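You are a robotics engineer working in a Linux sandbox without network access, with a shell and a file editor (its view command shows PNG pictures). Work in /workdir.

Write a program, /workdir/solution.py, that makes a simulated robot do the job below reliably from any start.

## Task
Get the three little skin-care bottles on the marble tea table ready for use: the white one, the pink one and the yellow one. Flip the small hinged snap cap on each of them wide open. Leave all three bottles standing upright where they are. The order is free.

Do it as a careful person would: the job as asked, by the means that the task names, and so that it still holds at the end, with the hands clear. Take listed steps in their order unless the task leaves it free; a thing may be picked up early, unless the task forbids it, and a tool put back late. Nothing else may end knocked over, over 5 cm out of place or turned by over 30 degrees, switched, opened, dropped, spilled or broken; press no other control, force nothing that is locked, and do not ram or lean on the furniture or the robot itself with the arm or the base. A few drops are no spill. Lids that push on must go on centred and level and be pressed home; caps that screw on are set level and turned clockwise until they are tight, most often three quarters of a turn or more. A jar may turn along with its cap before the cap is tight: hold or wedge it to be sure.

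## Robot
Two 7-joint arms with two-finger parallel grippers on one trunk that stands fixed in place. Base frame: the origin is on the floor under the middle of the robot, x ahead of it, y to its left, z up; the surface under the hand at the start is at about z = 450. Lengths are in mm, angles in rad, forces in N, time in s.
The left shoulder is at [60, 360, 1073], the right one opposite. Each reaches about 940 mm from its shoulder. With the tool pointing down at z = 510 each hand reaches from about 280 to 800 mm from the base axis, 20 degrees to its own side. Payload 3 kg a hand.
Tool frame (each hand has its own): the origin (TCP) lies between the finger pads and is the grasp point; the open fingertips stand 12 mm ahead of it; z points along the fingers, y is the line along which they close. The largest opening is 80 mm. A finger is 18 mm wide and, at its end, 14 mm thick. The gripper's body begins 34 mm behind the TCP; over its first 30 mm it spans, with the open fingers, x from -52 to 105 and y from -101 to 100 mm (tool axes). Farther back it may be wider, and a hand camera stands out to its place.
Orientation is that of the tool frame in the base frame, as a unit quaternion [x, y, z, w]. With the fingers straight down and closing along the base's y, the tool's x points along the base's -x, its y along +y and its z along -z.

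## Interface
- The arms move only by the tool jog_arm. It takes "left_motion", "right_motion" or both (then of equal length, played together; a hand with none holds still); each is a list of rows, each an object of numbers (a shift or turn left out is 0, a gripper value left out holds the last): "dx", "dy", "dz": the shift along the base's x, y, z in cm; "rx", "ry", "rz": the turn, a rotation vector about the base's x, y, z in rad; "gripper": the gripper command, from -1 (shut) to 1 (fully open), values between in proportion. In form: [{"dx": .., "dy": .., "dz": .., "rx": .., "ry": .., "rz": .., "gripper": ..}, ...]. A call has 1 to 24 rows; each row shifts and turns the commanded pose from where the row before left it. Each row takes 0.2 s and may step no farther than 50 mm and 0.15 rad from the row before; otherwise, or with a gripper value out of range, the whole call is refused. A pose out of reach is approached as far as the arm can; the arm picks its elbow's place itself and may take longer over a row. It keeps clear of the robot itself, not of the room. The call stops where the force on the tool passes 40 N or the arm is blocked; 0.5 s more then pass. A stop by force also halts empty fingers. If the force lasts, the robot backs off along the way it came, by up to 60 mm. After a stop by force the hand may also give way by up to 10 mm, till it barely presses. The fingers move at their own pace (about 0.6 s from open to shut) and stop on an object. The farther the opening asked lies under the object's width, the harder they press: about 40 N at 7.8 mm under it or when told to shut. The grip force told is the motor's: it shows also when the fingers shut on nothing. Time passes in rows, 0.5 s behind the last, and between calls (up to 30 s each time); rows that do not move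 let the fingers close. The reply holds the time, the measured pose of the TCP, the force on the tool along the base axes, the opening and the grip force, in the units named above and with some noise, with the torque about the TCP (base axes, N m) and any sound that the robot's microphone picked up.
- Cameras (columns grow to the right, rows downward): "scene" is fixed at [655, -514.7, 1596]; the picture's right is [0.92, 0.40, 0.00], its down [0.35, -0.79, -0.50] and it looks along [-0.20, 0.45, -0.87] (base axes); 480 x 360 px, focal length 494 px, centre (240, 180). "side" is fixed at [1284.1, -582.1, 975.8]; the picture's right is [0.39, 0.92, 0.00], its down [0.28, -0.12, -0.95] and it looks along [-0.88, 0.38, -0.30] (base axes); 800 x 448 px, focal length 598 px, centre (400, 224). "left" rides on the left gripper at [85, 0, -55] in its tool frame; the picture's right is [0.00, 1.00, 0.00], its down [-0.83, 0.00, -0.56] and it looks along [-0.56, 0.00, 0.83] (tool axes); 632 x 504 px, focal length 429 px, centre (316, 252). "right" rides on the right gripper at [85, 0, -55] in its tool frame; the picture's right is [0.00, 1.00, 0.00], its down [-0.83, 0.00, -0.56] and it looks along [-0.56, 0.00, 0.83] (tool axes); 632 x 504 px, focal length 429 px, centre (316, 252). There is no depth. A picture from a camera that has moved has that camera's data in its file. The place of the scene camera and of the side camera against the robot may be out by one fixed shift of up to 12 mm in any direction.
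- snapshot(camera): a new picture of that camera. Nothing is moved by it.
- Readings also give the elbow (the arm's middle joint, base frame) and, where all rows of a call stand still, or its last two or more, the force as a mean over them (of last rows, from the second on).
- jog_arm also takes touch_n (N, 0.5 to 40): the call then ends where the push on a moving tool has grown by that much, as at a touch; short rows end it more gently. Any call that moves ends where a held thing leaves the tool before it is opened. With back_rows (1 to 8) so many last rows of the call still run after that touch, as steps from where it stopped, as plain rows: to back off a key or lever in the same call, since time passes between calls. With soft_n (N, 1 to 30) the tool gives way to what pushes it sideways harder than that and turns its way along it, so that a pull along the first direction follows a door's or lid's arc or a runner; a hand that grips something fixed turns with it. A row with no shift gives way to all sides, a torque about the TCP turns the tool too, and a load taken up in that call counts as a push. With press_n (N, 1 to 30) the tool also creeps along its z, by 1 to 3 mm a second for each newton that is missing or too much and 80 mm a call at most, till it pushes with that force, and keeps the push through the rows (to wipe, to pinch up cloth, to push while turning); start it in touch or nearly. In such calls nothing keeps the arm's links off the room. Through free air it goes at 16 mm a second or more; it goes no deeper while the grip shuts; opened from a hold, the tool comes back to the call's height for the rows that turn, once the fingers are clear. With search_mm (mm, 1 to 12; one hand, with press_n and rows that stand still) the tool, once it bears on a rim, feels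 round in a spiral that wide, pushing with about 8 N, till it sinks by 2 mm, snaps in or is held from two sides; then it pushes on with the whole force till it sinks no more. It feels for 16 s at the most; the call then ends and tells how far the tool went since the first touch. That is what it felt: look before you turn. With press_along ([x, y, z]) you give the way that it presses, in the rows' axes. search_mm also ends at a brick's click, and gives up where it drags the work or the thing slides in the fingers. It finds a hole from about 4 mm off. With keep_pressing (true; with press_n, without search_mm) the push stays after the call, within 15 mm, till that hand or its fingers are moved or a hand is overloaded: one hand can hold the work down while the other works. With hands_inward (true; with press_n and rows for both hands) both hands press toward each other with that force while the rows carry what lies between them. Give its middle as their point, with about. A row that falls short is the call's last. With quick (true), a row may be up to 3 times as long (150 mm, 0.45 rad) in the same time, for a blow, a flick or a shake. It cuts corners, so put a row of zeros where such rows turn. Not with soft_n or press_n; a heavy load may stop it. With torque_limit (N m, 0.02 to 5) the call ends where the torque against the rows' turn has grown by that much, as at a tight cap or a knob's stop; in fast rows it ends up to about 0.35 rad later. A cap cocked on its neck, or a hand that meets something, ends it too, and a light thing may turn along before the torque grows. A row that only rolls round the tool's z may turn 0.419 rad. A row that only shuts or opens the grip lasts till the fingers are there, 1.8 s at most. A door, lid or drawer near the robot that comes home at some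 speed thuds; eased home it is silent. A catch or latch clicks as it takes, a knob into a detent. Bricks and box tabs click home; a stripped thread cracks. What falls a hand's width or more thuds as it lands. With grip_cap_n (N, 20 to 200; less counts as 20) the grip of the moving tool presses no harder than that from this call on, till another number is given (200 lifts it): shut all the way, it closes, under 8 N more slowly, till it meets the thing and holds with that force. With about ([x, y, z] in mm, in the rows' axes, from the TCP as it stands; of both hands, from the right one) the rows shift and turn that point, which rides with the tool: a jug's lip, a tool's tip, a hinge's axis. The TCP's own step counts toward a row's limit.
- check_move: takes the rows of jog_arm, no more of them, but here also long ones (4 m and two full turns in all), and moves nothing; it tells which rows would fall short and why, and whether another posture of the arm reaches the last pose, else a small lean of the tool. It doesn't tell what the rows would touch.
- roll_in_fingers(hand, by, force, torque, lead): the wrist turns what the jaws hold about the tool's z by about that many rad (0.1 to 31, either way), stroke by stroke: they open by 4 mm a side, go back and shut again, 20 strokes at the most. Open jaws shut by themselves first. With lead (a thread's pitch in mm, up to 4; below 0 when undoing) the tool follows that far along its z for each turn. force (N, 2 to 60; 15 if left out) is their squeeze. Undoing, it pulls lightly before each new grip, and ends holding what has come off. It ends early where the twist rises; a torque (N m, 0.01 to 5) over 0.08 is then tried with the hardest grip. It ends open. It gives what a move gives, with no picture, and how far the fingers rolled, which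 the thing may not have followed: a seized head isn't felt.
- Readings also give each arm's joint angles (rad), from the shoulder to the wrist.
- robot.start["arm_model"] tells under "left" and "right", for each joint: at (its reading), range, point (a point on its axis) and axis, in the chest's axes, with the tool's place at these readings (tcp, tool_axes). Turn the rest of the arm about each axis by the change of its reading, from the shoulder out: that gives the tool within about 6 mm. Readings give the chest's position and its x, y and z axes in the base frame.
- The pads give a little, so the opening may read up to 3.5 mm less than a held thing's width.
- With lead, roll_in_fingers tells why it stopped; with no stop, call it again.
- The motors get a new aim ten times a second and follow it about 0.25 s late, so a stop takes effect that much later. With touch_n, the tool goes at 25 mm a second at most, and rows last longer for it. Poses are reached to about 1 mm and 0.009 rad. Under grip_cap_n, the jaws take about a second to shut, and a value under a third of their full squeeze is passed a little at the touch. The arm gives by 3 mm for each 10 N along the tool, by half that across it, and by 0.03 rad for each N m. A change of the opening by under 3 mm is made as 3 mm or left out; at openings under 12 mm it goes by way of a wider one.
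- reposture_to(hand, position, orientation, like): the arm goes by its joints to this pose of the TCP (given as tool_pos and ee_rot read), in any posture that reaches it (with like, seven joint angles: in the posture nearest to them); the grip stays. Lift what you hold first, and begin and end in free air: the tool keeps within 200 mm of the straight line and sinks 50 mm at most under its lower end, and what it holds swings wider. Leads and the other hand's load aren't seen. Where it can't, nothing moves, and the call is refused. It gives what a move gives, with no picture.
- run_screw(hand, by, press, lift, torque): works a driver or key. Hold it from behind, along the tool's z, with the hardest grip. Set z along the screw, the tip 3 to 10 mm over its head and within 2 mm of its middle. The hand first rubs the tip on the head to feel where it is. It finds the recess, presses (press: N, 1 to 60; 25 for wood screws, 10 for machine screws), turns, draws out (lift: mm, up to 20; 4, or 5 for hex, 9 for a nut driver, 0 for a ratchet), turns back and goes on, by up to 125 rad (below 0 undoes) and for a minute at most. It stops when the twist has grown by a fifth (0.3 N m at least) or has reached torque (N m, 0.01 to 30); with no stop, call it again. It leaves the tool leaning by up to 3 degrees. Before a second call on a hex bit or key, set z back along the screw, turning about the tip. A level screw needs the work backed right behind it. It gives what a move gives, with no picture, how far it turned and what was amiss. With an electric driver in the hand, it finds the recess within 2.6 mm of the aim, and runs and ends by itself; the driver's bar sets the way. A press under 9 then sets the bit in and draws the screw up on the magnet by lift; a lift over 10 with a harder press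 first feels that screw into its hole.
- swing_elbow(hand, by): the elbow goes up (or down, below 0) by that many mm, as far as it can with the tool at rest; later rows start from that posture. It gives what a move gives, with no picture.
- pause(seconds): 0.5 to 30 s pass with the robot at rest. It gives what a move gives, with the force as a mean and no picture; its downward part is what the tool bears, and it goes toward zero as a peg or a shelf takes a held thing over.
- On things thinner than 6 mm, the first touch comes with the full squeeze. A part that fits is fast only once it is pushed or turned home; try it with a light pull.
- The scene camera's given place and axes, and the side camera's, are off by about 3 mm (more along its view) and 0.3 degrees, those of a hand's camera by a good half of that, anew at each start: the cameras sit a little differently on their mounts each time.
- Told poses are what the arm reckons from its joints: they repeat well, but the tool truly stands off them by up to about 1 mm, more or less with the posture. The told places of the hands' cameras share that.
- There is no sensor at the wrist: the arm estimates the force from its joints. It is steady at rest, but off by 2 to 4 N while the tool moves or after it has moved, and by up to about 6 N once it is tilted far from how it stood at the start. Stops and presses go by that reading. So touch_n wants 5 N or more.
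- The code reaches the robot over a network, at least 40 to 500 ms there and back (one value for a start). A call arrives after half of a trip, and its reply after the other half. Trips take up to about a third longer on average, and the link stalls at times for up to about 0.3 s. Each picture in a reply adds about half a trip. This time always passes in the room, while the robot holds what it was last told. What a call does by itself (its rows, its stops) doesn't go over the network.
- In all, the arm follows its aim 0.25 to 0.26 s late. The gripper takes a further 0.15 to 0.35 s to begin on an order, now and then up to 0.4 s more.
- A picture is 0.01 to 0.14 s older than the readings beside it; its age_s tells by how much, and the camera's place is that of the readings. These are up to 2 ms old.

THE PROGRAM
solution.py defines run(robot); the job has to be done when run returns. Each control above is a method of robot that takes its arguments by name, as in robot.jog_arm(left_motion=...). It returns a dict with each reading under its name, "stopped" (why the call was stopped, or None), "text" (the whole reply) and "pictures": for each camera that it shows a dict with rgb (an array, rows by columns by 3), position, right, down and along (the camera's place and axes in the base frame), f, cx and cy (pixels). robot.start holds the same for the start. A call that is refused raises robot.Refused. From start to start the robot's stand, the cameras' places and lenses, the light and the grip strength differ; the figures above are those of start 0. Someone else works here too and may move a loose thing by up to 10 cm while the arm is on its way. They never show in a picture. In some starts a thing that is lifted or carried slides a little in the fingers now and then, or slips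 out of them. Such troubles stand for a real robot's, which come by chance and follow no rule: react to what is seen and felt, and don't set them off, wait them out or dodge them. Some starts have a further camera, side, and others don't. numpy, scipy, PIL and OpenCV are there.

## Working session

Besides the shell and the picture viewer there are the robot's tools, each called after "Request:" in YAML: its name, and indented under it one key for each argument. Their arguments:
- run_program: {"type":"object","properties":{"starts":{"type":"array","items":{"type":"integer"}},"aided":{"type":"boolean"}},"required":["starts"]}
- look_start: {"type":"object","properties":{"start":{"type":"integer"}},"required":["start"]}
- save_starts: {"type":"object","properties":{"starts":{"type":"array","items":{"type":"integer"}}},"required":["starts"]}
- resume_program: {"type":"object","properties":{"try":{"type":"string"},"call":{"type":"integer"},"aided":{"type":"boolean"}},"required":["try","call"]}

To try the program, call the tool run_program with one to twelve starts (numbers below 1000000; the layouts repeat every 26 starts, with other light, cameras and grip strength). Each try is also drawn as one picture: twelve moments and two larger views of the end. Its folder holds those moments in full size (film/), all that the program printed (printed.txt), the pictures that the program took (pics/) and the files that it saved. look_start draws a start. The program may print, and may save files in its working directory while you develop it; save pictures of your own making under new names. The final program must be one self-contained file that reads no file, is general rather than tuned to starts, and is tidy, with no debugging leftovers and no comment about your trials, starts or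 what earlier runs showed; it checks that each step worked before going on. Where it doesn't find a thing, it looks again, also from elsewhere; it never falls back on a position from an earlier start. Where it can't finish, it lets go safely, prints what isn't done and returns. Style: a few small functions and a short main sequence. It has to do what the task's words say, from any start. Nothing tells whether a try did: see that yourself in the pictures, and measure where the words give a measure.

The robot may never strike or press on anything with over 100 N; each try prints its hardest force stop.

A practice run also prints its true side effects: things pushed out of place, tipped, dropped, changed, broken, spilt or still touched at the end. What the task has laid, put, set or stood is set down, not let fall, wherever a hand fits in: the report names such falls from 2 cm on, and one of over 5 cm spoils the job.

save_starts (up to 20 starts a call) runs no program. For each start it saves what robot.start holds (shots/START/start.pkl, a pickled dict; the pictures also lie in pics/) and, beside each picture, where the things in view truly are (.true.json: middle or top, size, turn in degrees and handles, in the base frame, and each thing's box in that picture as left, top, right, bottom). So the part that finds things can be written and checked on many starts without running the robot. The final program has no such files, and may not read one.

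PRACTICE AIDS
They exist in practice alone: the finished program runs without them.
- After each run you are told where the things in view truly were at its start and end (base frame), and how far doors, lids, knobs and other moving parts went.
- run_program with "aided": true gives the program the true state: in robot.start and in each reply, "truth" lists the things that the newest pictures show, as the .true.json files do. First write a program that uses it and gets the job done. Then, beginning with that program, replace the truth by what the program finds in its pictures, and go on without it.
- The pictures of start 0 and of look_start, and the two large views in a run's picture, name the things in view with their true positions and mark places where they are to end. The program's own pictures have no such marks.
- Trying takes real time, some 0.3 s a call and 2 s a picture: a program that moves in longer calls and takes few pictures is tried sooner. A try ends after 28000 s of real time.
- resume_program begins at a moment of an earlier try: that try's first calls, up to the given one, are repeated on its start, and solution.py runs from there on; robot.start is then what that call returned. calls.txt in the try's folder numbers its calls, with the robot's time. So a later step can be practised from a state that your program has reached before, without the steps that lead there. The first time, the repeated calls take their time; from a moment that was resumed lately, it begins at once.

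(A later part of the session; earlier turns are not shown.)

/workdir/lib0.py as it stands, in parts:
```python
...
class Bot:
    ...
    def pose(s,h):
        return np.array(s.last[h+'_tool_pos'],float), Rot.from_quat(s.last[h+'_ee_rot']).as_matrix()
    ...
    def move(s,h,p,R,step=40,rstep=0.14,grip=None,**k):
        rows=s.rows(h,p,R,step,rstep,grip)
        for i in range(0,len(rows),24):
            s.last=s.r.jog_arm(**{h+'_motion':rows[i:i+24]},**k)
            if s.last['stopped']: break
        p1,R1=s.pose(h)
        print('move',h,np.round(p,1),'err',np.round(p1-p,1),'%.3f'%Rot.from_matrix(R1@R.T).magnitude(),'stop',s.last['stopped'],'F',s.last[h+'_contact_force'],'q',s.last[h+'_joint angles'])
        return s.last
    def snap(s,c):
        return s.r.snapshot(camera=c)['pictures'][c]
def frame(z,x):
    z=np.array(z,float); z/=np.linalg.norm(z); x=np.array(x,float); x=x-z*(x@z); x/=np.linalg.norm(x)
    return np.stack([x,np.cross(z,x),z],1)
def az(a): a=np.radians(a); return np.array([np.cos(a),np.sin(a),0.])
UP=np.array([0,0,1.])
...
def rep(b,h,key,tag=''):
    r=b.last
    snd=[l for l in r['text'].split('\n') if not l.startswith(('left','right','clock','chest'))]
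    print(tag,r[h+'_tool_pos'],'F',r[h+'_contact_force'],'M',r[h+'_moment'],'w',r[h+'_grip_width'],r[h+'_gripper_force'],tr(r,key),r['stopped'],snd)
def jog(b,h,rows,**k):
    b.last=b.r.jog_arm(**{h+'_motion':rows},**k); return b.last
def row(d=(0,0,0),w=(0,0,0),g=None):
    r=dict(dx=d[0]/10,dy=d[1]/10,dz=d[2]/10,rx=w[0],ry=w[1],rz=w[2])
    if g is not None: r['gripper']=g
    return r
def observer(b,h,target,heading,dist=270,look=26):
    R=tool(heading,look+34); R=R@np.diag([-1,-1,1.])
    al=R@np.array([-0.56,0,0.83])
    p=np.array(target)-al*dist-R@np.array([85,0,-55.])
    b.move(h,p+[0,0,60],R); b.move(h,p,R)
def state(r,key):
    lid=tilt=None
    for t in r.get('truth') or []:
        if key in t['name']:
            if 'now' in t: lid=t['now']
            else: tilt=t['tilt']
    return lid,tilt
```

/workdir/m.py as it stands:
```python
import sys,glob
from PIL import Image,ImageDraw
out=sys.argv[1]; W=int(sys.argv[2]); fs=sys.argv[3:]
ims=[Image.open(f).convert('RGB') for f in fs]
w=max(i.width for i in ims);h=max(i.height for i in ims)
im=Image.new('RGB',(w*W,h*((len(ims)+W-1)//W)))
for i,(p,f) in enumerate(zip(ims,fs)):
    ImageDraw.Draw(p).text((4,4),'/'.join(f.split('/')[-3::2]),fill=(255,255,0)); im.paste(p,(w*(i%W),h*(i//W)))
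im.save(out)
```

```bash
cd /workdir; cat lib0.py > solution.py; cat >> solution.py <<'E'
def run(robot):
    b=Bot(robot); h='left'; key='baby'
    T={t['name']:t for t in robot.start['truth']}
    piv=np.array(T['baby oil bottle lid']['pivot']); c=piv-[17,0,0]
    observer(b,'right',c,90)
    R=frame([0,0,-1],[0,1,0])
    b.move(h,c+[-3,0,80],R,grip=0.4)
    b.move(h,c+[-3,0,13.5],R,step=15)
    b.snap('right'); rep(b,h,key)
    jog(b,h,[row(g=-1)]+[row()]*3); rep(b,h,key,'shut')
    jog(b,h,[row()]*10,press_n=25,keep_pressing=True); rep(b,h,key,'press')
    p,_=b.pose(h)
    jog(b,h,[row(w=(0,0.02,0))]*12+[row()]*2,about=list(piv-p),press_n=25,press_along=[0,0,-1]); rep(b,h,key,'rot')
    jog(b,h,[row()]*6,press_n=5,press_along=[0,0,-1]); rep(b,h,key,'ease')
    p,_=b.pose(h)
    jog(b,h,[row(w=(0,0.04,0))]*9+[row()]*2,about=list(piv-p),press_n=5,press_along=[0,0,-1]); rep(b,h,key,'rot')
    b.snap('right'); b.snap('left')
    jog(b,h,[row(g=1)]+[row()]*3); rep(b,h,key,'open'); b.snap('right')
    p,R1=b.pose(h)
    b.move(h,p-R1[:,2]*40,R1); rep(b,h,key,'away')
    def at(th,r=33,low=6):
        th=np.radians(th); k=piv+[-r*np.cos(th),0,r*np.sin(th)]
        return k+[40,0,12-low]
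    b.move(h,at(30)+[-15,0,40],R);b.move(h,at(30)+[-15,0,0],R);b.move(h,at(30)+[-15,0,0],R); b.snap('right')
    for th in range(30,151,10):
        b.move(h,at(th,low=np.interp(th,[80,120],[6,0])),R,step=4); rep(b,h,key,'th%d'%th)
        if th%30==0: b.snap('right')
        if state(b.last,key)[1]>10: break
    p,R1=b.pose(h)
    b.move(h,p+[-10,0,50],R1);b.snap('right'); b.snap('left'); rep(b,h,key,'away')
E
```

```text
(no output)
```

Request:
run_program:
  starts: [1]
  aided: true

```text
start 1: the program ran to its end; ended at 49 s after 40 calls; force stops 0; side effects: none; picture: runs/008_start1/film.png
truly, at the start (base frame, mm): hand gel bottle lid middle [715.0, -89.0, 593.0], turned to -0.0 degrees (shut 0.0, open 150.0); face lotion bottle lid middle [429.0, 20.0, 593.0], turned to -0.0 degrees (shut 0.0, open 150.0); baby oil bottle lid middle [449.0, 220.0, 583.0], turned to -0.0 degrees (shut 0.0, open 150.0); remote control middle [641.0, -243.0, 565.0], turned 145.0 degrees; snack tub middle [680.0, -270.0, 530.0], turned 145.0 degrees; baby oil bottle middle [450.0, 220.0, 514.0], turned -90.0 degrees; hand gel bottle middle [715.0, -90.0, 519.0], turned 145.0 degrees; fruit bowl middle [395.0, -280.0, 509.0], turned 145.0 degrees; snack tub middle [665.0, -485.0, 618.0], turned 145.0 degrees; mandarin middle [415.0, -240.0, 477.0], turned -80.0 degrees; mandarin middle [421.0, -316.0, 477.0], turned -130.0 degrees; face lotion bottle middle [430.0, 20.0, 519.0], turned -90.0 degrees; food tub lid middle [665.0, -485.0, 542.0], turned 145.0 degrees; mandarin middle [353.0, -285.0, 477.0], turned -180.0 degrees
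truly, at the end (base frame, mm): hand gel bottle lid middle [715.0, -89.0, 593.0], turned to -0.0 degrees (shut 0.0, open 150.0); face lotion bottle lid middle [429.0, 20.0, 593.0], turned to -0.0 degrees (shut 0.0, open 150.0); baby oil bottle lid middle [484.0, 220.0, 583.0], turned to 150.0 degrees (shut 0.0, open 150.0); baby oil bottle middle [450.0, 220.0, 514.0], turned -90.0 degrees; face lotion bottle middle [430.0, 20.0, 519.0], turned -90.0 degrees; hand gel bottle middle [715.0, -90.0, 519.0], turned 145.0 degrees; mandarin middle [415.0, -240.0, 477.0], turned -80.0 degrees; remote control middle [641.0, -243.0, 565.0], turned 145.0 degrees; fruit bowl middle [395.0, -280.0, 509.0], turned 145.0 degrees; mandarin middle [353.0, -285.0, 477.0], turned -180.0 degrees; mandarin middle [421.0, -316.0, 477.0], turned -130.0 degrees; wipes pack middle [900.0, 400.0, 487.0], turned 180.0 degrees
truly, parts that move: hand gel bottle lid turns from 0 (shut) to 150 (open) degrees: -0 at the start, -0 to -0 on the way, -0 at the end; face lotion bottle lid turns from 0 (shut) to 150 (open) degrees: -0 at the start, -0 to -0 on the way, -0 at the end; baby oil bottle lid turns from 0 (shut) to 150 (open) degrees: -0 at the start, -0 to 150 on the way, 150 at the end
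 219.9, 618.2] F [-1.9, -0.6, 0.2] M [-0.33, -0.28, -0.09] w 79.8 0.0 lid 89.0 piv [466.0, 220.0, 578.0] ax [-0.01, 1.0, 0.0] | bot [450.0, 220.0, 514.0] yaw -90.0 tilt 0 None []
move left [511.7 220.  619.5] err [ 0.9 -0.1 -0.1] 0.002 stop None F [-1.8, -0.6, 0.0] q [0.091, 0.904, 0.077, 2.18, -0.77, 0.082, -0.665]
th100 [512.6, 219.9, 619.4] F [-1.8, -0.6, 0.0] M [-0.41, -0.36, -0.01] w 79.8 0.1 lid 103.6 piv [466.0, 220.0, 578.0] ax [-0.01, 1.0, 0.0] | bot [450.0, 220.0, 514.0] yaw -90.0 tilt 0 None []
move left [517.3 220.  619.5] err [-0.7 -0.1 -0.2] 0.003 stop None F [-1.9, -0.8, 0.7] q [0.082, 0.908, 0.086, 2.169, -0.766, 0.093, -0.674]
th110 [516.6, 219.9, 619.3] F [-1.9, -0.8, 0.7] M [-0.1, -0.2, 0.1] w 79.8 0.0 lid 110.3 piv [466.0, 220.0, 578.0] ax [-0.01, 1.0, 0.0] | bot [450.0, 220.0, 514.0] yaw -90.0 tilt 0 None []
move left [522.5 220.  618.6] err [-0.2  0.3  0.8] 0.007 stop None F [-2.0, -0.6, 0.9] q [0.084, 0.911, 0.082, 2.155, -0.766, 0.098, -0.674]
th120 [522.3, 220.3, 619.4] F [-2.0, -0.6, 0.9] M [-0.25, -0.14, -0.13] w 79.8 0.1 lid 118.8 piv [466.0, 220.0, 578.0] ax [-0.01, 1.0, 0.0] | bot [450.0, 220.0, 514.0] yaw -90.0 tilt 0 None []
move left [527.2 220.  615.3] err [ 0.3 -0.4  0.1] 0.003 stop None F [-1.2, -1.3, 0.6] q [0.063, 0.929, 0.103, 2.129, -0.756, 0.117, -0.695]
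th130 [527.5, 219.6, 615.4] F [-1.2, -1.3, 0.6] M [-0.15, -0.11, -0.11] w 79.8 0.1 lid 130.1 piv [466.0, 220.0, 578.0] ax [-0.01, 1.0, 0.0] | bot [450.0, 220.0, 514.0] yaw -90.0 tilt 0 None []
move left [531.3 220.  611.2] err [ 0.  0. -0.] 0.006 stop None F [-0.7, -0.7, 0.3] q [0.063, 0.942, 0.105, 2.108, -0.752, 0.131, -0.698]
th140 [531.3, 220.0, 611.2] F [-0.7, -0.7, 0.3] M [-0.26, -0.02, -0.17] w 79.8 0.0 lid 140.3 piv [466.0, 220.0, 578.0] ax [-0.01, 1.0, 0.0] | bot [450.0, 220.0, 514.0] yaw -90.0 tilt 0 None []
move left [534.6 220.  606.5] err [-0.1 -0.3  0.2] 0.008 stop None F [-0.4, -0.9, 1.1] q [0.059, 0.96, 0.106, 2.093, -0.749, 0.124, -0.7]
th150 [534.5, 219.7, 606.7] F [-0.4, -0.9, 1.1] M [-0.14, 0.08, 0.07] w 79.8 0.1 lid 150.0 piv [467.0, 220.0, 578.0] ax [-0.01, 1.0, 0.0] | bot [450.0, 220.0, 514.0] yaw -90.0 tilt 0 None []
move left [524.5 219.7 656.7] err [-0.2  0.3 -1.4] 0.002 stop None F [-0.5, 0.8, -0.3] q [0.019, 0.81, 0.148, 2.218, -0.74, 0.157, -0.707]
away [524.3, 220.0, 655.3] F [-0.5, 0.8, -0.3] M [-0.13, -0.04, -0.15] w 79.8 0.1 lid 150.0 piv [467.0, 220.0, 578.0] ax [-0.01, 1.0, 0.0] | bot [450.0, 220.0, 514.0] yaw -90.0 tilt 0 None []
```

```bash
cd /workdir; d=$(ls -d runs/* | tail -1); grep -v ^move $d/printed.txt; python3 m.py /tmp/a.png 4 $(ls $d/pics/*.png | grep -v /000 | tail -12)
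```

```text
 [446.4, 220.1, 590.7] F [0.0, 0.2, 0.5] M [-0.29, -0.15, 0.17] w 55.9 0.1 lid -0.0 piv [466.0, 220.0, 578.0] ax [0.0, 1.0, 0.0] | bot [450.0, 220.0, 514.0] yaw -90.0 tilt 0 None []
shut [446.0, 220.4, 590.8] F [-0.1, -0.3, 0.1] M [-0.02, -0.09, 0.02] w 36.1 27.6 lid -0.0 piv [465.0, 220.0, 579.0] ax [0.0, 1.0, 0.0] | bot [449.0, 220.0, 514.0] yaw -90.0 tilt 1 None []
press [448.7, 219.6, 590.2] F [-1.9, 2.3, 25.5] M [0.02, -0.3, 0.07] w 35.6 26.8 lid -0.0 piv [467.0, 219.0, 579.0] ax [0.0, 1.0, 0.0] | bot [450.0, 220.0, 514.0] yaw -90.0 tilt 0 None []
rot [454.1, 219.2, 593.3] F [0.3, 0.7, 26.1] M [-0.1, -0.56, 0.13] w 36.1 27.2 lid 11.2 piv [470.0, 219.0, 579.0] ax [0.0, 1.0, 0.01] | bot [452.0, 219.0, 514.0] yaw -90.0 tilt 1 None []
ease [451.1, 220.1, 593.8] F [1.4, -0.3, 4.8] M [-0.14, -0.05, -0.15] w 35.9 26.0 lid 13.9 piv [466.0, 220.0, 578.0] ax [0.0, 1.0, 0.0] | bot [450.0, 220.0, 514.0] yaw -90.0 tilt 0 None []
rot [457.1, 219.8, 598.5] F [2.3, -0.4, 3.5] M [-0.16, -0.02, -0.2] w 35.9 26.4 lid 34.9 piv [466.0, 220.0, 579.0] ax [-0.01, 1.0, 0.0] | bot [450.0, 220.0, 514.0] yaw -90.0 tilt 0 None []
open [455.8, 220.4, 597.2] F [0.4, -1.0, -0.2] M [-0.04, -0.05, -0.14] w 79.8 0.1 lid 34.2 piv [466.0, 220.0, 578.0] ax [-0.01, 1.0, 0.0] | bot [450.0, 220.0, 514.0] yaw -90.0 tilt 0 None []
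away [478.5, 220.2, 630.1] F [-0.6, 0.0, -0.7] M [-0.23, 0.01, -0.13] w 79.8 0.1 lid 34.2 piv [466.0, 220.0, 578.0] ax [-0.01, 1.0, 0.0] | bot [450.0, 220.0, 514.0] yaw -90.0 tilt 0 None []
th30 [477.0, 219.5, 600.4] F [-1.0, -0.8, 0.0] M [-0.01, -0.09, 0.02] w 79.8 0.1 lid 34.2 piv [466.0, 220.0, 578.0] ax [-0.01, 1.0, 0.0] | bot [450.0, 220.0, 514.0] yaw -90.0 tilt 0 None []
th40 [480.9, 219.7, 604.8] F [-1.2, -1.0, -0.8] M [-0.16, -0.08, 0.11] w 79.8 0.0 lid 40.0 piv [466.0, 220.0, 578.0] ax [-0.01, 1.0, 0.0] | bot [450.0, 220.0, 514.0] yaw -90.0 tilt 0 None []
th50 [484.7, 220.1, 609.7] F [-2.3, -1.7, -0.5] M [0.0, -0.26, -0.17] w 79.8 0.0 lid 47.1 piv [467.0, 220.0, 579.0] ax [-0.01, 1.0, 0.0] | bot [450.0, 220.0, 514.0] yaw -90.0 tilt 0 None []
th60 [490.1, 220.6, 613.0] F [-2.0, -1.7, -0.4] M [-0.22, -0.11, -0.04] w 79.8 0.3 lid 60.4 piv [466.0, 220.0, 578.0] ax [-0.01, 1.0, 0.0] | bot [450.0, 220.0, 514.0] yaw -90.0 tilt 0 None []
th70 [494.1, 220.0, 614.7] F [-1.8, -1.2, 0.2] M [-0.09, -0.15, -0.06] w 79.8 0.1 lid 68.6 piv [466.0, 220.0, 578.0] ax [-0.01, 1.0, 0.0] | bot [450.0, 220.0, 514.0] yaw -90.0 tilt 0 None []
th80 [500.3, 220.1, 616.1] F [-2.5, -1.4, 0.7] M [-0.26, -0.28, -0.03] w 79.8 0.2 lid 79.6 piv [466.0, 220.0, 578.0] ax [-0.01, 1.0, 0.0] | bot [450.0, 220.0, 514.0] yaw -90.0 tilt 0 None []
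th90 [505.6, 219.9, 618.2] F [-1.9, -0.6, 0.2] M [-0.33, -0.28, -0.09] w 79.8 0.0 lid 89.0 piv [466.0, 220.0, 578.0] ax [-0.01, 1.0, 0.0] | bot [450.0, 220.0, 514.0] yaw -90.0 tilt 0 None []
th100 [512.6, 219.9, 619.4] F [-1.8, -0.6, 0.0] M [-0.41, -0.36, -0.01] w 79.8 0.1 lid 103.6 piv [466.0, 220.0, 578.0] ax [-0.01, 1.0, 0.0] | bot [450.0, 220.0, 514.0] yaw -90.0 tilt 0 None []
th110 [516.6, 219.9, 619.3] F [-1.9, -0.8, 0.7] M [-0.1, -0.2, 0.1] w 79.8 0.0 lid 110.3 piv [466.0, 220.0, 578.0] ax [-0.01, 1.0, 0.0] | bot [450.0, 220.0, 514.0] yaw -90.0 tilt 0 None []
th120 [522.3, 220.3, 619.4] F [-2.0, -0.6, 0.9] M [-0.25, -0.14, -0.13] w 79.8 0.1 lid 118.8 piv [466.0, 220.0, 578.0] ax [-0.01, 1.0, 0.0] | bot [450.0, 220.0, 514.0] yaw -90.0 tilt 0 None []
th130 [527.5, 219.6, 615.4] F [-1.2, -1.3, 0.6] M [-0.15, -0.11, -0.11] w 79.8 0.1 lid 130.1 piv [466.0, 220.0, 578.0] ax [-0.01, 1.0, 0.0] | bot [450.0, 220.0, 514.0] yaw -90.0 tilt 0 None []
th140 [531.3, 220.0, 611.2] F [-0.7, -0.7, 0.3] M [-0.26, -0.02, -0.17] w 79.8 0.0 lid 140.3 piv [466.0, 220.0, 578.0] ax [-0.01, 1.0, 0.0] | bot [450.0, 220.0, 514.0] yaw -90.0 tilt 0 None []
th150 [534.5, 219.7, 606.7] F [-0.4, -0.9, 1.1] M [-0.14, 0.08, 0.07] w 79.8 0.1 lid 150.0 piv [467.0, 220.0, 578.0] ax [-0.01, 1.0, 0.0] | bot [450.0, 220.0, 514.0] yaw -90.0 tilt 0 None []
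away [524.3, 220.0, 655.3] F [-0.5, 0.8, -0.3] M [-0.13, -0.04, -0.15] w 79.8 0.1 lid 150.0 piv [467.0, 220.0, 578.0] ax [-0.01, 1.0, 0.0] | bot [450.0, 220.0, 514.0] yaw -90.0 tilt 0 None []
```

View /tmp/a.png

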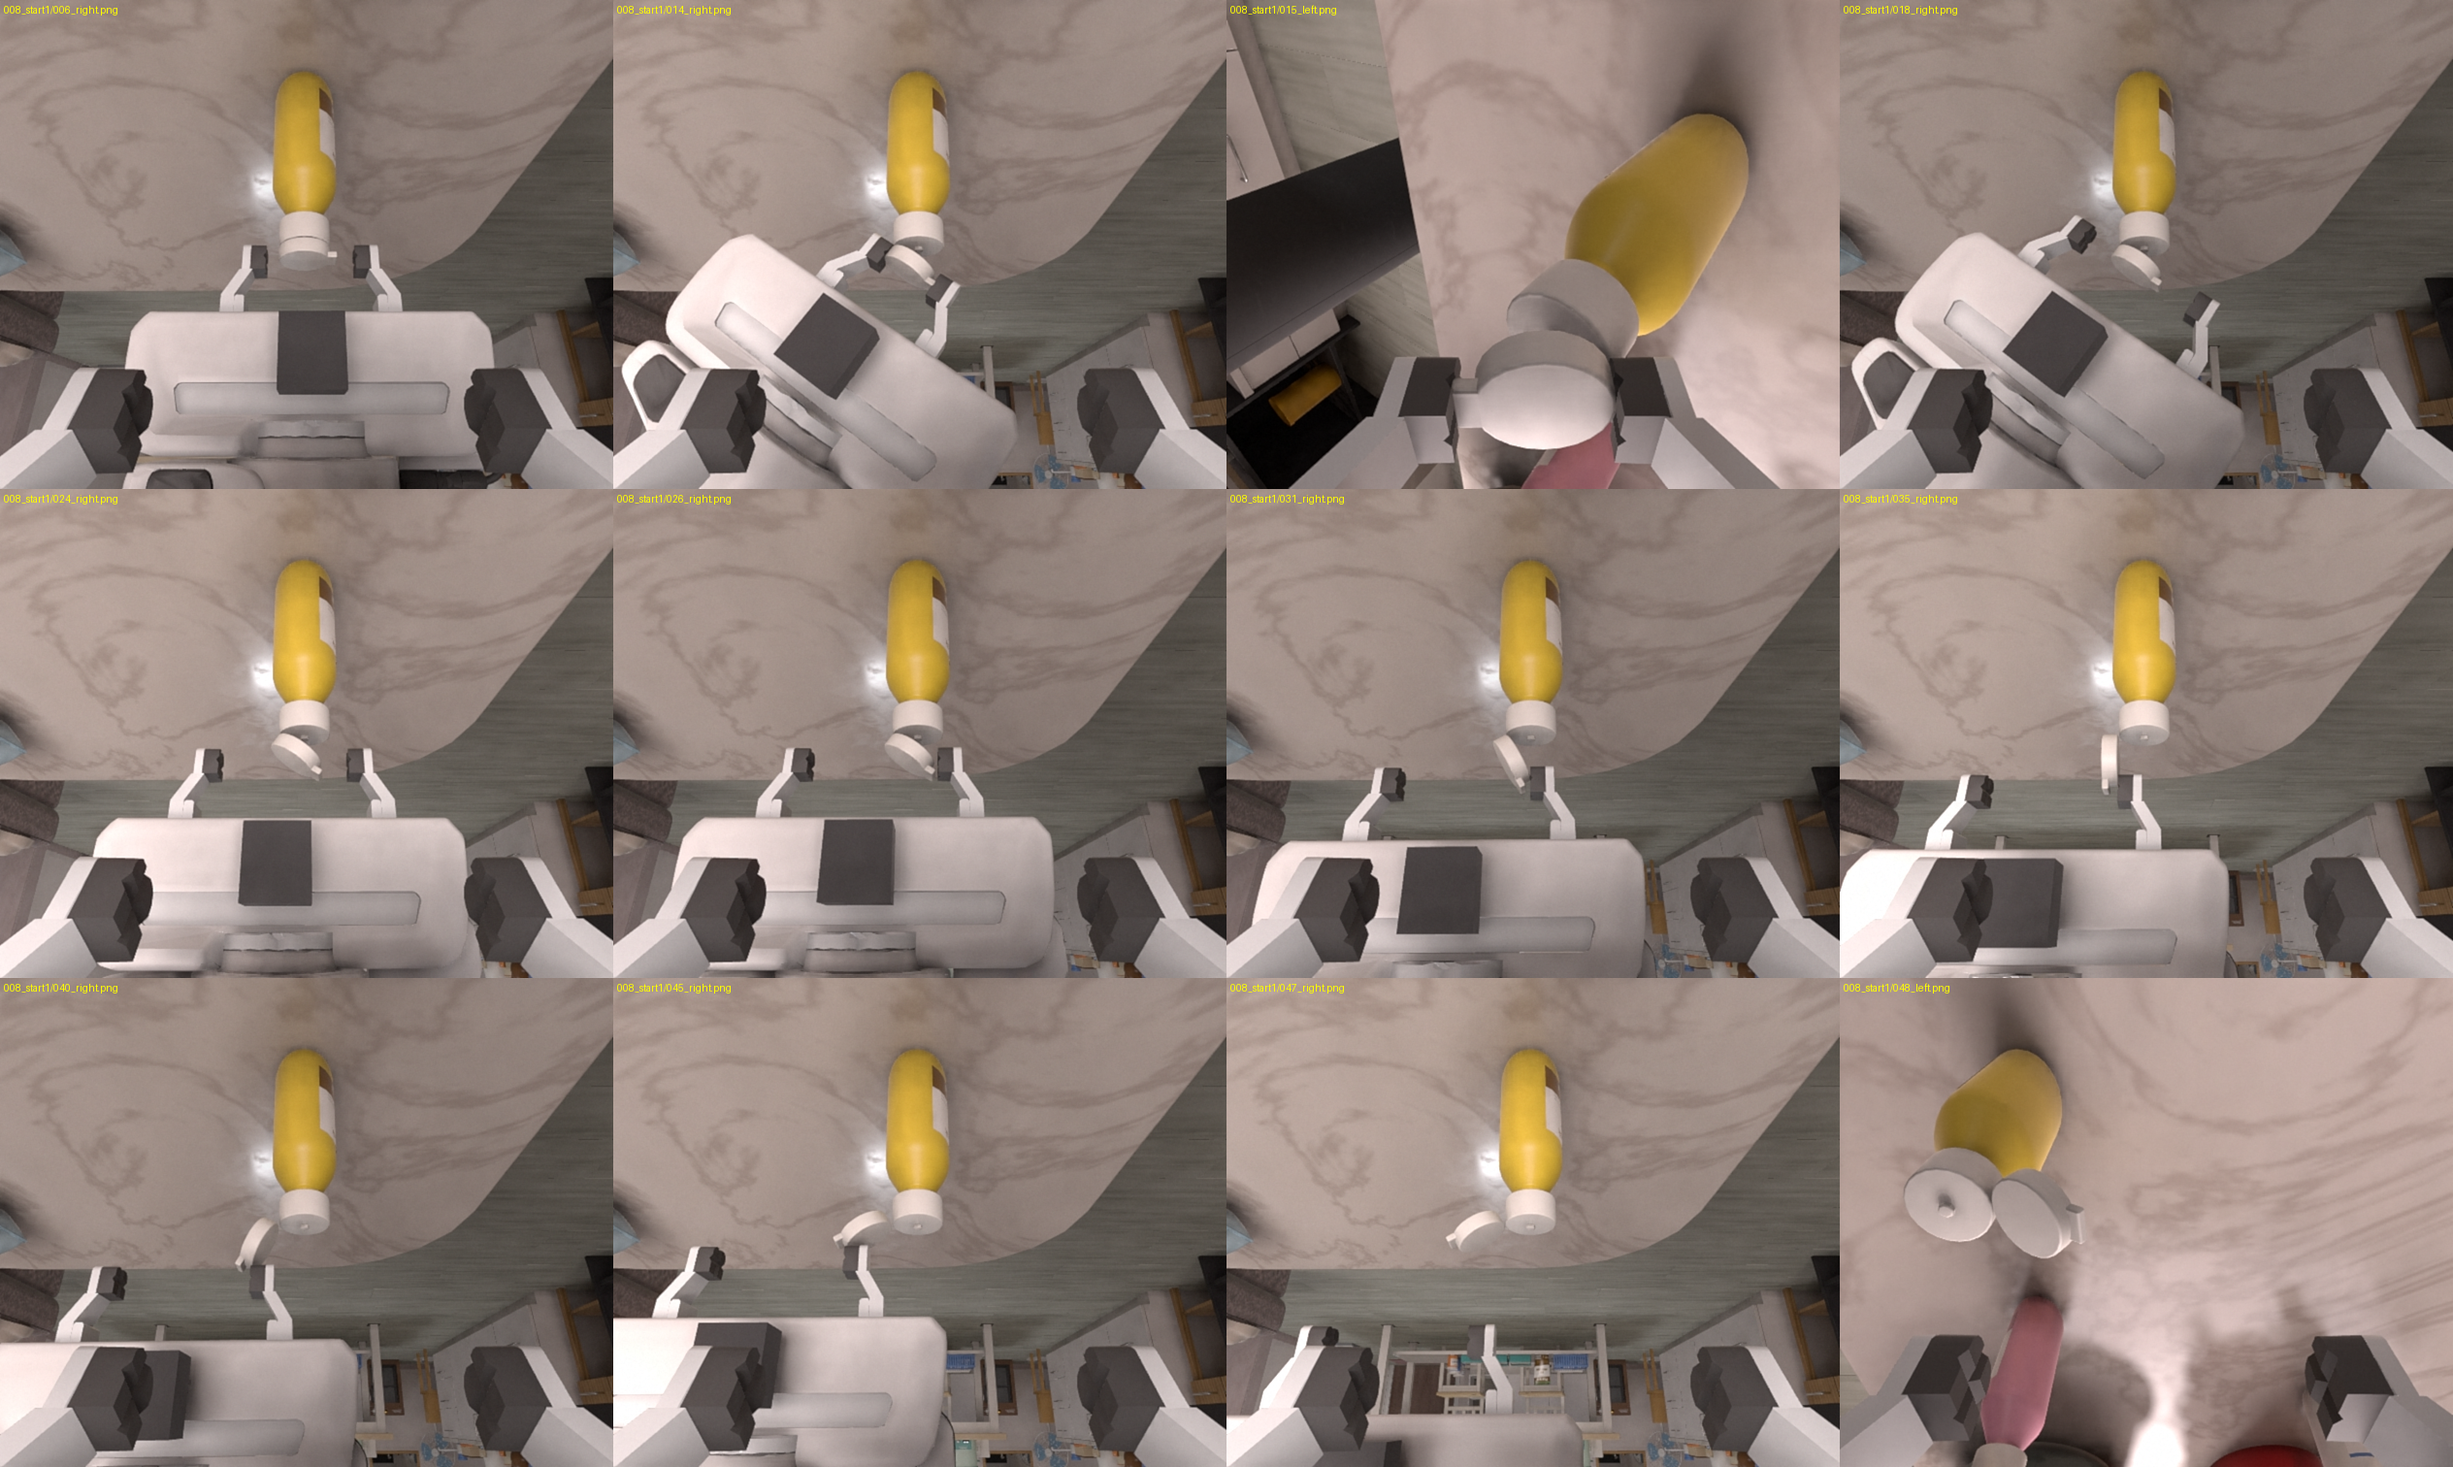

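```bash
cd /workdir; python3 - <<'E'
import json,glob
th={}
for s in (2,5,8,11,13,15,17,19,20,21,22,23,24,25):
    for f in glob.glob(f'shots/{s}/pics/*.true.json'):
        for t in json.load(open(f))['things']:
            t.pop('box',None); th[(t['name'],tuple(t['centre']))]=t
for k in sorted(th): print(th[k])
E
grep ^move runs/008_start1/printed.txt | head -12
cat > kin.py <<'E'
import numpy as np,pickle
from scipy.spatial.transform import Rotation as Rot
from lib0 import *
D=pickle.load(open('shots/1/start.pkl','rb'))
CH=np.array([0,0,1073.])
def fk(h,q):
    m=D['arm_model'][h]; R=np.eye(3); t=np.zeros(3); pts=[];ax=[]
    for p,a,q0,qi in zip(m['point'],m['axis'],m['at'],q):
        p=np.array(p);a=np.array(a); a=a/np.linalg.norm(a)
        pts.append(R@p+t+CH); ax.append(R@a)
        Ri=Rot.from_rotvec(a*(qi-q0)).as_matrix()
        t=t+R@(p-Ri@p); R=R@Ri
    return R@np.array(m['tcp'])+t+CH, R@np.array(m['tool_axes']).T, np.array(pts), np.array(ax)
def ik(h,p,R,q=None,it=150):
    m=D['arm_model'][h]; lim=np.array(m['range']); q=np.array(m['at'] if q is None else q,float)
    for _ in range(it):
        p0,R0,pts,ax=fk(h,q)
        e=np.r_[(p-p0)/300,Rot.from_matrix(R@R0.T).as_rotvec()]
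        if np.linalg.norm(e)<5e-4: return q,True
        J=np.r_[np.cross(ax,p0-pts).T/300,ax.T]
        dq=J.T@np.linalg.solve(J@J.T+1e-3*np.eye(6),e)
        q=np.clip(q+dq*min(1,0.3/np.abs(dq).max()),lim[:,0]+.02,lim[:,1]-.02)
    return q,False
def grasp(ang,lean,roll,side):
    f=az(ang); a=np.cross(UP,f)   # a: left of tab direction
    R=frame(-UP,a*side)
    return Rot.from_rotvec(a*np.radians(lean)).as_matrix()@Rot.from_rotvec(f*np.radians(roll)).as_matrix()@R
if __name__=='__main__':
    for h,c,ang in (('right',(715,-90,600),55),('right',(715,-190,600),55),('right',(765,-90,600),55),('right',(430,20,600),180),('right',(430,-80,600),180),('left',(430,-80,600),180),('left',(450,120,590),180),('left',(450,220,590),180)):
        for side in (1,-1):
            for lean in (20,12,-12):
                for roll in (0,-20,-35):
                    if roll and ang==180: continue
                    R=grasp(ang,lean,roll,side); q,ok=ik(h,np.array(c),R)
                    print(h,c,'side',side,'lean',lean,'roll',roll,'z',R[:,2].round(2),ok,q.round(2))
E
python3 kin.py
```

```text
{'name': 'baby oil bottle', 'centre': [450.0, 170.0, 514.0], 'size': [62.0, 45.0, 128.0], 'yaw': -90.0, 'tilt': 0, 'foot_top_z': [450.0, 578.0]}
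{'name': 'baby oil bottle lid', 'centre': [449.0, 170.0, 583.0], 'handles': [[430.0, 170.0, 586.0]], 'moves': 'turns', 'axis': [0.0, 1.0, 0.0], 'pivot': [466.0, 170.0, 578.0], 'now': -0.0, 'shut_open': [0.0, 150.0]}
{'name': 'face lotion bottle', 'centre': [430.0, -30.0, 519.0], 'size': [62.0, 45.0, 138.0], 'yaw': -90.0, 'tilt': 0, 'foot_top_z': [450.0, 588.0]}
{'name': 'face lotion bottle lid', 'centre': [429.0, -30.0, 593.0], 'handles': [[410.0, -30.0, 596.0]], 'moves': 'turns', 'axis': [0.0, 1.0, 0.0], 'pivot': [446.0, -30.0, 588.0], 'now': -0.0, 'shut_open': [0.0, 150.0]}
{'name': 'food tub', 'centre': [665.0, -535.0, 497.0], 'size': [172.0, 172.0, 95.0], 'yaw': 145.0, 'tilt': 0, 'foot_top_z': [450.0, 545.0]}
{'name': 'food tub lid', 'centre': [665.0, -535.0, 542.0], 'size': [181.0, 180.0, 16.0], 'yaw': 145.0, 'tilt': 0, 'foot_top_z': [534.0, 550.0]}
{'name': 'fruit bowl', 'centre': [395.0, -330.0, 509.0], 'size': [297.0, 292.0, 117.0], 'yaw': 145.0, 'tilt': 0, 'foot_top_z': [450.0, 567.0]}
{'name': 'hand gel bottle', 'centre': [715.0, -140.0, 519.0], 'size': [52.0, 52.0, 138.0], 'yaw': 145.0, 'tilt': 0, 'foot_top_z': [450.0, 588.0]}
{'name': 'hand gel bottle lid', 'centre': [715.0, -140.0, 593.0], 'handles': [[726.0, -124.0, 596.0]], 'moves': 'turns', 'axis': [0.82, -0.57, 0.0], 'pivot': [705.0, -154.0, 588.0], 'now': -0.0, 'shut_open': [0.0, 150.0]}
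{'name': 'hand gel bottle lid', 'centre': [715.0, -139.0, 593.0], 'handles': [[726.0, -124.0, 596.0]], 'moves': 'turns', 'axis': [0.82, -0.57, 0.0], 'pivot': [706.0, -154.0, 588.0], 'now': -0.0, 'shut_open': [0.0, 150.0]}
{'name': 'kitchen roll', 'centre': [970.0, 50.0, 580.0], 'size': [92.0, 92.0, 260.0], 'yaw': -180.0, 'tilt': 0, 'foot_top_z': [450.0, 710.0]}
{'name': 'mandarin', 'centre': [353.0, -335.0, 477.0], 'size': [62.0, 62.0, 46.0], 'yaw': 180.0, 'tilt': 0, 'foot_top_z': [454.0, 500.0]}
{'name': 'mandarin', 'centre': [415.0, -290.0, 477.0], 'size': [62.0, 62.0, 46.0], 'yaw': -80.0, 'tilt': 0, 'foot_top_z': [454.0, 500.0]}
{'name': 'mandarin', 'centre': [421.0, -366.0, 477.0], 'size': [62.0, 62.0, 46.0], 'yaw': -130.0, 'tilt': 0, 'foot_top_z': [454.0, 500.0]}
{'name': 'mints box', 'centre': [910.0, -450.0, 489.0], 'size': [70.0, 50.0, 70.0], 'yaw': -160.0, 'tilt': 0, 'foot_top_z': [454.0, 524.0]}
{'name': 'remote control', 'centre': [641.0, -293.0, 565.0], 'size': [22.0, 50.0, 235.0], 'yaw': 145.0, 'tilt': 25, 'foot_top_z': [454.0, 676.0]}
{'name': 'snack tub', 'centre': [665.0, -535.0, 618.0], 'size': [160.0, 152.0, 135.0], 'yaw': 145.0, 'tilt': 0, 'foot_top_z': [550.0, 685.0]}
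{'name': 'snack tub', 'centre': [680.0, -320.0, 530.0], 'size': [184.0, 175.0, 160.0], 'yaw': 145.0, 'tilt': 0, 'foot_top_z': [450.0, 610.0]}
{'name': 'water flask', 'centre': [790.0, -650.0, 597.0], 'size': [80.0, 76.0, 295.0], 'yaw': 145.0, 'tilt': 0, 'foot_top_z': [450.0, 745.0]}
{'name': 'water flask cap', 'centre': [790.0, -650.0, 730.0], 'size': [72.0, 72.0, 40.0], 'yaw': 145.0, 'tilt': 0, 'foot_top_z': [710.0, 750.0]}
{'name': 'wipes pack', 'centre': [900.0, 350.0, 487.0], 'size': [190.0, 120.0, 75.0], 'yaw': 180.0, 'tilt': 0, 'foot_top_z': [450.0, 525.0]}
{'name': 'wire bowl', 'centre': [910.0, -450.0, 496.0], 'size': [232.0, 221.0, 92.0], 'yaw': 145.0, 'tilt': 0, 'foot_top_z': [450.0, 542.0]}
move right [449.   78.1 751.3] err [ 0.  -0.2  0.6] 0.003 stop None F [-3.9, -0.5, -0.8] q [0.094, 0.853, 0.592, 2.211, -0.391, -0.084, -0.723]
move right [449.   78.1 691.3] err [-0.5 -0.5 -0.8] 0.004 stop None F [-2.9, -2.0, 0.0] q [0.169, 1.005, 0.503, 2.115, -0.407, -0.15, -0.752]
move left [446. 220. 658.] err [-0.4  0.6  0.9] 0.005 stop None F [0.4, -1.4, 0.3] q [0.271, 0.735, -0.059, 2.445, -0.73, -0.052, -0.62]
move left [446.  220.  591.5] err [ 0.4  0.1 -0.8] 0.004 stop None F [0.0, 0.2, 0.5] q [0.339, 0.96, -0.115, 2.302, -0.703, -0.15, -0.6]
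move left [478.5 220.6 630.1] err [-0.  -0.4 -0. ] 0.000 stop None F [-0.6, 0.0, -0.7] q [-0.237, 1.021, 0.454, 1.946, -0.387, 0.897, -1.084]
move left [462.4 220.  640.5] err [ 0.5 -0.1  0.1] 0.006 stop None F [0.1, -0.4, -0.7] q [0.218, 0.805, -0.03, 2.354, -0.803, -0.03, -0.565]
move left [462.4 220.  600.5] err [ 0.1  0.4 -0.6] 0.003 stop None F [-0.7, -0.9, -0.2] q [0.271, 0.934, -0.077, 2.269, -0.798, -0.084, -0.553]
move left [462.4 220.  600.5] err [0.1 0.5 0.5] 0.003 stop None F [-0.3, -0.5, -0.7] q [0.269, 0.93, -0.075, 2.271, -0.798, -0.082, -0.555]
move left [477.4 220.  600.5] err [-0.4 -0.5 -0.1] 0.003 stop None F [-1.0, -0.8, 0.0] q [0.218, 0.937, -0.033, 2.232, -0.792, -0.035, -0.578]
move left [480.7 220.  605.2] err [ 0.2 -0.3 -0.4] 0.005 stop None F [-1.2, -1.0, -0.8] q [0.201, 0.927, -0.021, 2.232, -0.796, -0.028, -0.59]
move left [484.8 220.  609.3] err [-0.1  0.1  0.4] 0.003 stop None F [-2.3, -1.7, -0.5] q [0.182, 0.913, -0.005, 2.234, -0.794, -0.009, -0.6]
move left [489.5 220.  612.6] err [0.6 0.6 0.4] 0.008 stop None F [-2.0, -1.7, -0.4] q [0.175, 0.904, 0.003, 2.227, -0.787, 0.012, -0.602]
right (715, -90, 600) side 1 lean 20 roll 0 z [-0.2  -0.28 -0.94] False [ 0.49  1.57 -0.15  0.63 -0.01  1.23  1.09]
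right (715, -90, 600) side 1 lean 20 roll -20 z [ 0.1  -0.46 -0.88] True [ 0.7   1.51 -0.38  0.91 -0.08  0.94  1.23]
right (715, -90, 600) side 1 lean 20 roll -35 z [ 0.31 -0.56 -0.77] True [ 0.88  1.53 -0.57  1.06 -0.14  0.78  1.39]
right (715, -90, 600) side 1 lean 12 roll 0 z [-0.12 -0.17 -0.98] True [ 0.5   1.48 -0.17  0.85  0.08  1.    1.03]
right (715, -90, 600) side 1 lean 12 roll -20 z [ 0.17 -0.36 -0.92] True [ 0.73  1.41 -0.39  1.13 -0.02  0.7   1.24]
right (715, -90, 600) side 1 lean 12 roll -35 z [ 0.37 -0.47 -0.8 ] True [ 0.93  1.49 -0.6   1.22 -0.05  0.57  1.43]
right (715, -90, 600) side 1 lean -12 roll 0 z [ 0.12  0.17 -0.98] True [0.38 1.29 0.02 1.34 0.29 0.36 0.73]
right (715, -90, 600) side 1 lean -12 roll -20 z [ 0.39 -0.04 -0.92] True [ 0.7   1.33 -0.3   1.44  0.26  0.08  1.06]
right (715, -90, 600) side 1 lean -12 roll -35 z [ 0.57 -0.19 -0.8 ] True [ 1.01  1.51 -0.64  1.44  0.39  0.04  1.31]
right (715, -90, 600) side -1 lean 20 roll 0 z [-0.2  -0.28 -0.94] False [ 0.49  1.61 -0.15  0.57 -0.01  1.26 -2.05]
right (715, -90, 600) side -1 lean 20 roll -20 z [ 0.1  -0.46 -0.88] True [ 0.41  1.48  0.15  0.88 -0.74  1.05 -1.69]
right (715, -90, 600) side -1 lean 20 roll -35 z [ 0.31 -0.56 -0.77] True [ 0.51  1.43  0.02  1.01 -0.93  0.96 -1.47]
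right (715, -90, 600) side -1 lean 12 roll 0 z [-0.12 -0.17 -0.98] True [ 0.24  1.51  0.34  0.83 -0.55  1.05 -1.9 ]
right (715, -90, 600) side -1 lean 12 roll -20 z [ 0.17 -0.36 -0.92] True [ 0.36  1.38  0.14  1.09 -0.78  0.82 -1.59]
right (715, -90, 600) side -1 lean 12 roll -35 z [ 0.37 -0.47 -0.8 ] True [ 0.5   1.36 -0.01  1.15 -0.98  0.77 -1.33]
right (715, -90, 600) side -1 lean -12 roll 0 z [ 0.12  0.17 -0.98] True [-0.02  1.39  0.46  1.3  -0.73  0.44 -1.83]
right (715, -90, 600) side -1 lean -12 roll -20 z [ 0.39 -0.04 -0.92] True [ 0.33  1.29  0.02  1.36 -0.98  0.22 -1.23]
right (715, -90, 600) side -1 lean -12 roll -35 z [ 0.57 -0.19 -0.8 ] True [ 0.6   1.31 -0.28  1.34 -1.21  0.23 -0.73]
right (715, -190, 600) side 1 lean 20 roll 0 z [-0.2  -0.28 -0.94] True [ 0.44  1.42 -0.22  0.99  0.03  1.04  0.96]
right (715, -190, 600) side 1 lean 20 roll -20 z [ 0.1  -0.46 -0.88] True [ 0.66  1.36 -0.41  1.27 -0.09  0.7   1.15]
right (715, -190, 600) side 1 lean 20 roll -35 z [ 0.31 -0.56 -0.77] True [ 0.87  1.44 -0.62  1.38 -0.13  0.53  1.33]
right (715, -190, 600) side 1 lean 12 roll 0 z [-0.12 -0.17 -0.98] True [ 0.42  1.32 -0.19  1.19  0.09  0.81  0.9 ]
right (715, -190, 600) side 1 lean 12 roll -20 z [ 0.17 -0.36 -0.92] True [ 0.66  1.31 -0.41  1.4  -0.02  0.49  1.13]
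right (715, -190, 600) side 1 lean 12 roll -35 z [ 0.37 -0.47 -0.8 ] True [ 0.89  1.43 -0.64  1.47 -0.02  0.34  1.33]
right (715, -190, 600) side 1 lean -12 roll 0 z [ 0.12  0.17 -0.98] True [0.21 1.21 0.06 1.5  0.31 0.29 0.54]
right (715, -190, 600) side 1 lean -12 roll -20 z [ 0.39 -0.04 -0.92] True [ 0.5   1.25 -0.21  1.6   0.26 -0.06  0.85]
right (715, -190, 600) side 1 lean -12 roll -35 z [ 0.57 -0.19 -0.8 ] True [ 0.83  1.42 -0.52  1.6   0.41 -0.17  1.09]
right (715, -190, 600) side -1 lean 20 roll 0 z [-0.2  -0.28 -0.94] True [ 0.14  1.43  0.28  0.96 -0.58  1.11 -1.96]
right (715, -190, 600) side -1 lean 20 roll -20 z [ 0.1  -0.46 -0.88] True [ 0.27  1.31  0.1   1.23 -0.82  0.85 -1.67]
right (715, -190, 600) side -1 lean 20 roll -35 z [ 0.31 -0.56 -0.77] True [ 0.41  1.29 -0.05  1.31 -1.03  0.76 -1.39]
right (715, -190, 600) side -1 lean 12 roll 0 z [-0.12 -0.17 -0.98] True [ 0.06  1.35  0.31  1.16 -0.6   0.89 -1.94]
right (715, -190, 600) side -1 lean 12 roll -20 z [ 0.17 -0.36 -0.92] True [ 0.24  1.25  0.08  1.34 -0.85  0.65 -1.59]
right (715, -190, 600) side -1 lean 12 roll -35 z [ 0.37 -0.47 -0.8 ] True [ 0.41  1.25 -0.11  1.39 -1.09  0.59 -1.25]
right (715, -190, 600) side -1 lean -12 roll 0 z [ 0.12  0.17 -0.98] True [-0.21  1.33  0.46  1.45 -0.77  0.38 -1.93]
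right (715, -190, 600) side -1 lean -12 roll -20 z [ 0.39 -0.04 -0.92] True [ 0.23  1.23 -0.07  1.49 -1.06  0.06 -1.23]
right (715, -190, 600) side -1 lean -12 roll -35 z [ 0.57 -0.19 -0.8 ] True [ 0.64  1.33 -0.53  1.43 -1.39 -0.01 -0.46]
right (765, -90, 600) side 1 lean 20 roll 0 z [-0.2  -0.28 -0.94] False [ 0.46  1.58 -0.16  0.48 -0.    1.27  1.06]
right (765, -90, 600) side 1 lean 20 roll -20 z [ 0.1  -0.46 -0.88] False [ 0.61  1.61 -0.41  0.59 -0.04  1.09  1.18]
right (765, -90, 600) side 1 lean 20 roll -35 z [ 0.31 -0.56 -0.77] False [ 0.65  1.71 -0.5   0.5  -0.22  1.04  1.34]
right (765, -90, 600) side 1 lean 12 roll 0 z [-0.12 -0.17 -0.98] False [ 0.42  1.6  -0.1   0.49 -0.    1.16  1.03]
right (765, -90, 600) side 1 lean 12 roll -20 z [ 0.17 -0.36 -0.92] False [ 0.56  1.71 -0.38  0.46 -0.03  1.01  1.2 ]
right (765, -90, 600) side 1 lean 12 roll -35 z [ 0.37 -0.47 -0.8 ] True [ 0.76  1.65 -0.59  0.8  -0.07  0.76  1.38]
right (765, -90, 600) side 1 lean -12 roll 0 z [ 0.12  0.17 -0.98] True [ 0.37  1.45 -0.01  1.    0.26  0.54  0.77]
right (765, -90, 600) side 1 lean -12 roll -20 z [ 0.39 -0.04 -0.92] True [ 0.62  1.45 -0.32  1.16  0.22  0.23  1.07]
right (765, -90, 600) side 1 lean -12 roll -35 z [ 0.57 -0.19 -0.8 ] True [ 0.89  1.6  -0.67  1.18  0.32  0.16  1.34]
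right (765, -90, 600) side -1 lean 20 roll 0 z [-0.2  -0.28 -0.94] False [ 0.44  1.71 -0.15  0.29 -0.01  1.38 -2.08]
right (765, -90, 600) side -1 lean 20 roll -20 z [ 0.1  -0.46 -0.88] False [ 0.53  1.71 -0.44  0.2  -0.02  1.25 -1.97]
right (765, -90, 600) side -1 lean 20 roll -35 z [ 0.31 -0.56 -0.77] False [ 0.61  1.71 -0.54  0.32 -0.18  1.11 -1.83]
right (765, -90, 600) side -1 lean 12 roll 0 z [-0.12 -0.17 -0.98] False [ 0.42  1.68 -0.1   0.44  0.    1.18 -2.11]
right (765, -90, 600) side -1 lean 12 roll -20 z [ 0.17 -0.36 -0.92] False [ 0.56  1.71 -0.37  0.48 -0.04  1.   -1.94]
right (765, -90, 600) side -1 lean 12 roll -35 z [ 0.37 -0.47 -0.8 ] True [ 0.46  1.57  0.02  0.75 -0.89  0.89 -1.53]
right (765, -90, 600) side -1 lean -12 roll 0 z [ 0.12  0.17 -0.98] True [ 0.03  1.54  0.52  0.97 -0.65  0.6  -1.99]
right (765, -90, 600) side -1 lean -12 roll -20 z [ 0.39 -0.04 -0.92] True [ 0.25  1.42  0.13  1.1  -0.88  0.34 -1.46]
right (765, -90, 600) side -1 lean -12 roll -35 z [ 0.57 -0.19 -0.8 ] True [ 0.47  1.42 -0.17  1.1  -1.08  0.32 -0.99]
right (430, 20, 600) side 1 lean 20 roll 0 z [ 0.34 -0.   -0.94] True [ 1.26  1.11 -0.46  2.05 -0.64 -0.18  0.14]
right (430, 20, 600) side 1 lean 12 roll 0 z [ 0.21 -0.   -0.98] True [ 0.98  1.02 -0.22  2.03 -0.61 -0.05 -0.08]
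right (430, 20, 600) side 1 lean -12 roll 0 z [-0.21  0.   -0.98] True [ 0.42  1.05  0.29  1.91 -0.35  0.4  -0.64]
right (430, 20, 600) side -1 lean 20 roll 0 z [ 0.34 -0.   -0.94] True [ 1.26  1.12 -0.21  1.99  0.99 -0.16  1.76]
right (430, 20, 600) side -1 lean 12 roll 0 z [ 0.21 -0.   -0.98] True [ 1.16  1.06 -0.19  2.01  0.76 -0.03  1.89]
right (430, 20, 600) side -1 lean -12 roll 0 z [-0.21  0.   -0.98] True [ 0.88  1.01 -0.06  1.9   0.52  0.43  1.92]
right (430, -80, 600) side 1 lean 20 roll 0 z [ 0.34 -0.   -0.94] True [ 1.29  1.16 -0.58  2.26 -0.53 -0.45  0.02]
right (430, -80, 600) side 1 lean 12 roll 0 z [ 0.21 -0.   -0.98] True [ 0.99  1.02 -0.36  2.24 -0.57 -0.29 -0.19]
right (430, -80, 600) side 1 lean -12 roll 0 z [-0.21  0.   -0.98] True [ 0.29  0.97  0.23  2.12 -0.38  0.27 -0.75]
right (430, -80, 600) side -1 lean 20 roll 0 z [ 0.34 -0.   -0.94] True [ 0.72  1.07  0.16  2.19  0.82 -0.53  1.55]
right (430, -80, 600) side -1 lean 12 roll 0 z [ 0.21 -0.   -0.98] True [ 0.78  1.01  0.06  2.21  0.75 -0.3   1.63]
right (430, -80, 600) side -1 lean -12 roll 0 z [-0.21  0.   -0.98] True [ 0.72  0.93 -0.03  2.11  0.55  0.3   1.72]
left (430, -80, 600) side 1 lean 20 roll 0 z [ 0.34 -0.   -0.94] True [ 1.48  1.21 -0.4   1.86  0.93  0.04  1.99]
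left (430, -80, 600) side 1 lean 12 roll 0 z [ 0.21 -0.   -0.98] True [ 1.31  1.12 -0.3   1.87  0.71  0.11  2.06]
left (430, -80, 600) side 1 lean -12 roll 0 z [-0.21  0.   -0.98] True [ 0.92  1.07 -0.06  1.74  0.44  0.51  2.06]
left (430, -80, 600) side -1 lean 20 roll 0 z [ 0.34 -0.   -0.94] True [ 1.16  1.1  -0.33  1.88 -0.79  0.01  0.25]
left (430, -80, 600) side -1 lean 12 roll 0 z [ 0.21 -0.   -0.98] True [ 0.92  1.05 -0.1   1.87 -0.71  0.11  0.01]
left (430, -80, 600) side -1 lean -12 roll 0 z [-0.21  0.   -0.98] True [ 0.45  1.13  0.36  1.74 -0.43  0.51 -0.54]
left (450, 120, 590) side 1 lean 20 roll 0 z [ 0.34 -0.   -0.94] False [ 0.62  1.1   0.12  2.23  0.64 -0.56  1.62]
left (450, 120, 590) side 1 lean 12 roll 0 z [ 0.21 -0.   -0.98] True [ 0.63  1.03  0.09  2.22  0.65 -0.35  1.6 ]
left (450, 120, 590) side 1 lean -12 roll 0 z [-0.21  0.   -0.98] True [ 0.58  0.96 -0.    2.11  0.44  0.27  1.72]
left (450, 120, 590) side -1 lean 20 roll 0 z [ 0.34 -0.   -0.94] True [ 1.23  1.23 -0.61  2.25 -0.55 -0.53 -0.  ]
left (450, 120, 590) side -1 lean 12 roll 0 z [ 0.21 -0.   -0.98] True [ 0.92  1.08 -0.41  2.22 -0.66 -0.35 -0.17]
left (450, 120, 590) side -1 lean -12 roll 0 z [-0.21  0.   -0.98] True [ 0.18  1.    0.24  2.11 -0.5   0.28 -0.75]
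left (450, 220, 590) side 1 lean 20 roll 0 z [ 0.34 -0.   -0.94] False [ 0.6   1.1  -0.14  2.41  0.09 -0.56  2.05]
left (450, 220, 590) side 1 lean 12 roll 0 z [ 0.21 -0.   -0.98] True [ 0.25  1.05  0.21  2.35  0.53 -0.51  1.41]
left (450, 220, 590) side 1 lean -12 roll 0 z [-0.21  0.   -0.98] True [0.39 0.93 0.   2.24 0.43 0.19 1.53]
left (450, 220, 590) side -1 lean 20 roll 0 z [ 0.34 -0.   -0.94] False [ 0.74  1.12 -0.29  2.41 -0.08 -0.56 -0.85]
left (450, 220, 590) side -1 lean 12 roll 0 z [ 0.21 -0.   -0.98] True [ 0.81  1.12 -0.47  2.34 -0.62 -0.54 -0.37]
left (450, 220, 590) side -1 lean -12 roll 0 z [-0.21  0.   -0.98] True [ 0.03  0.95  0.16  2.23 -0.54  0.2  -0.89]
```

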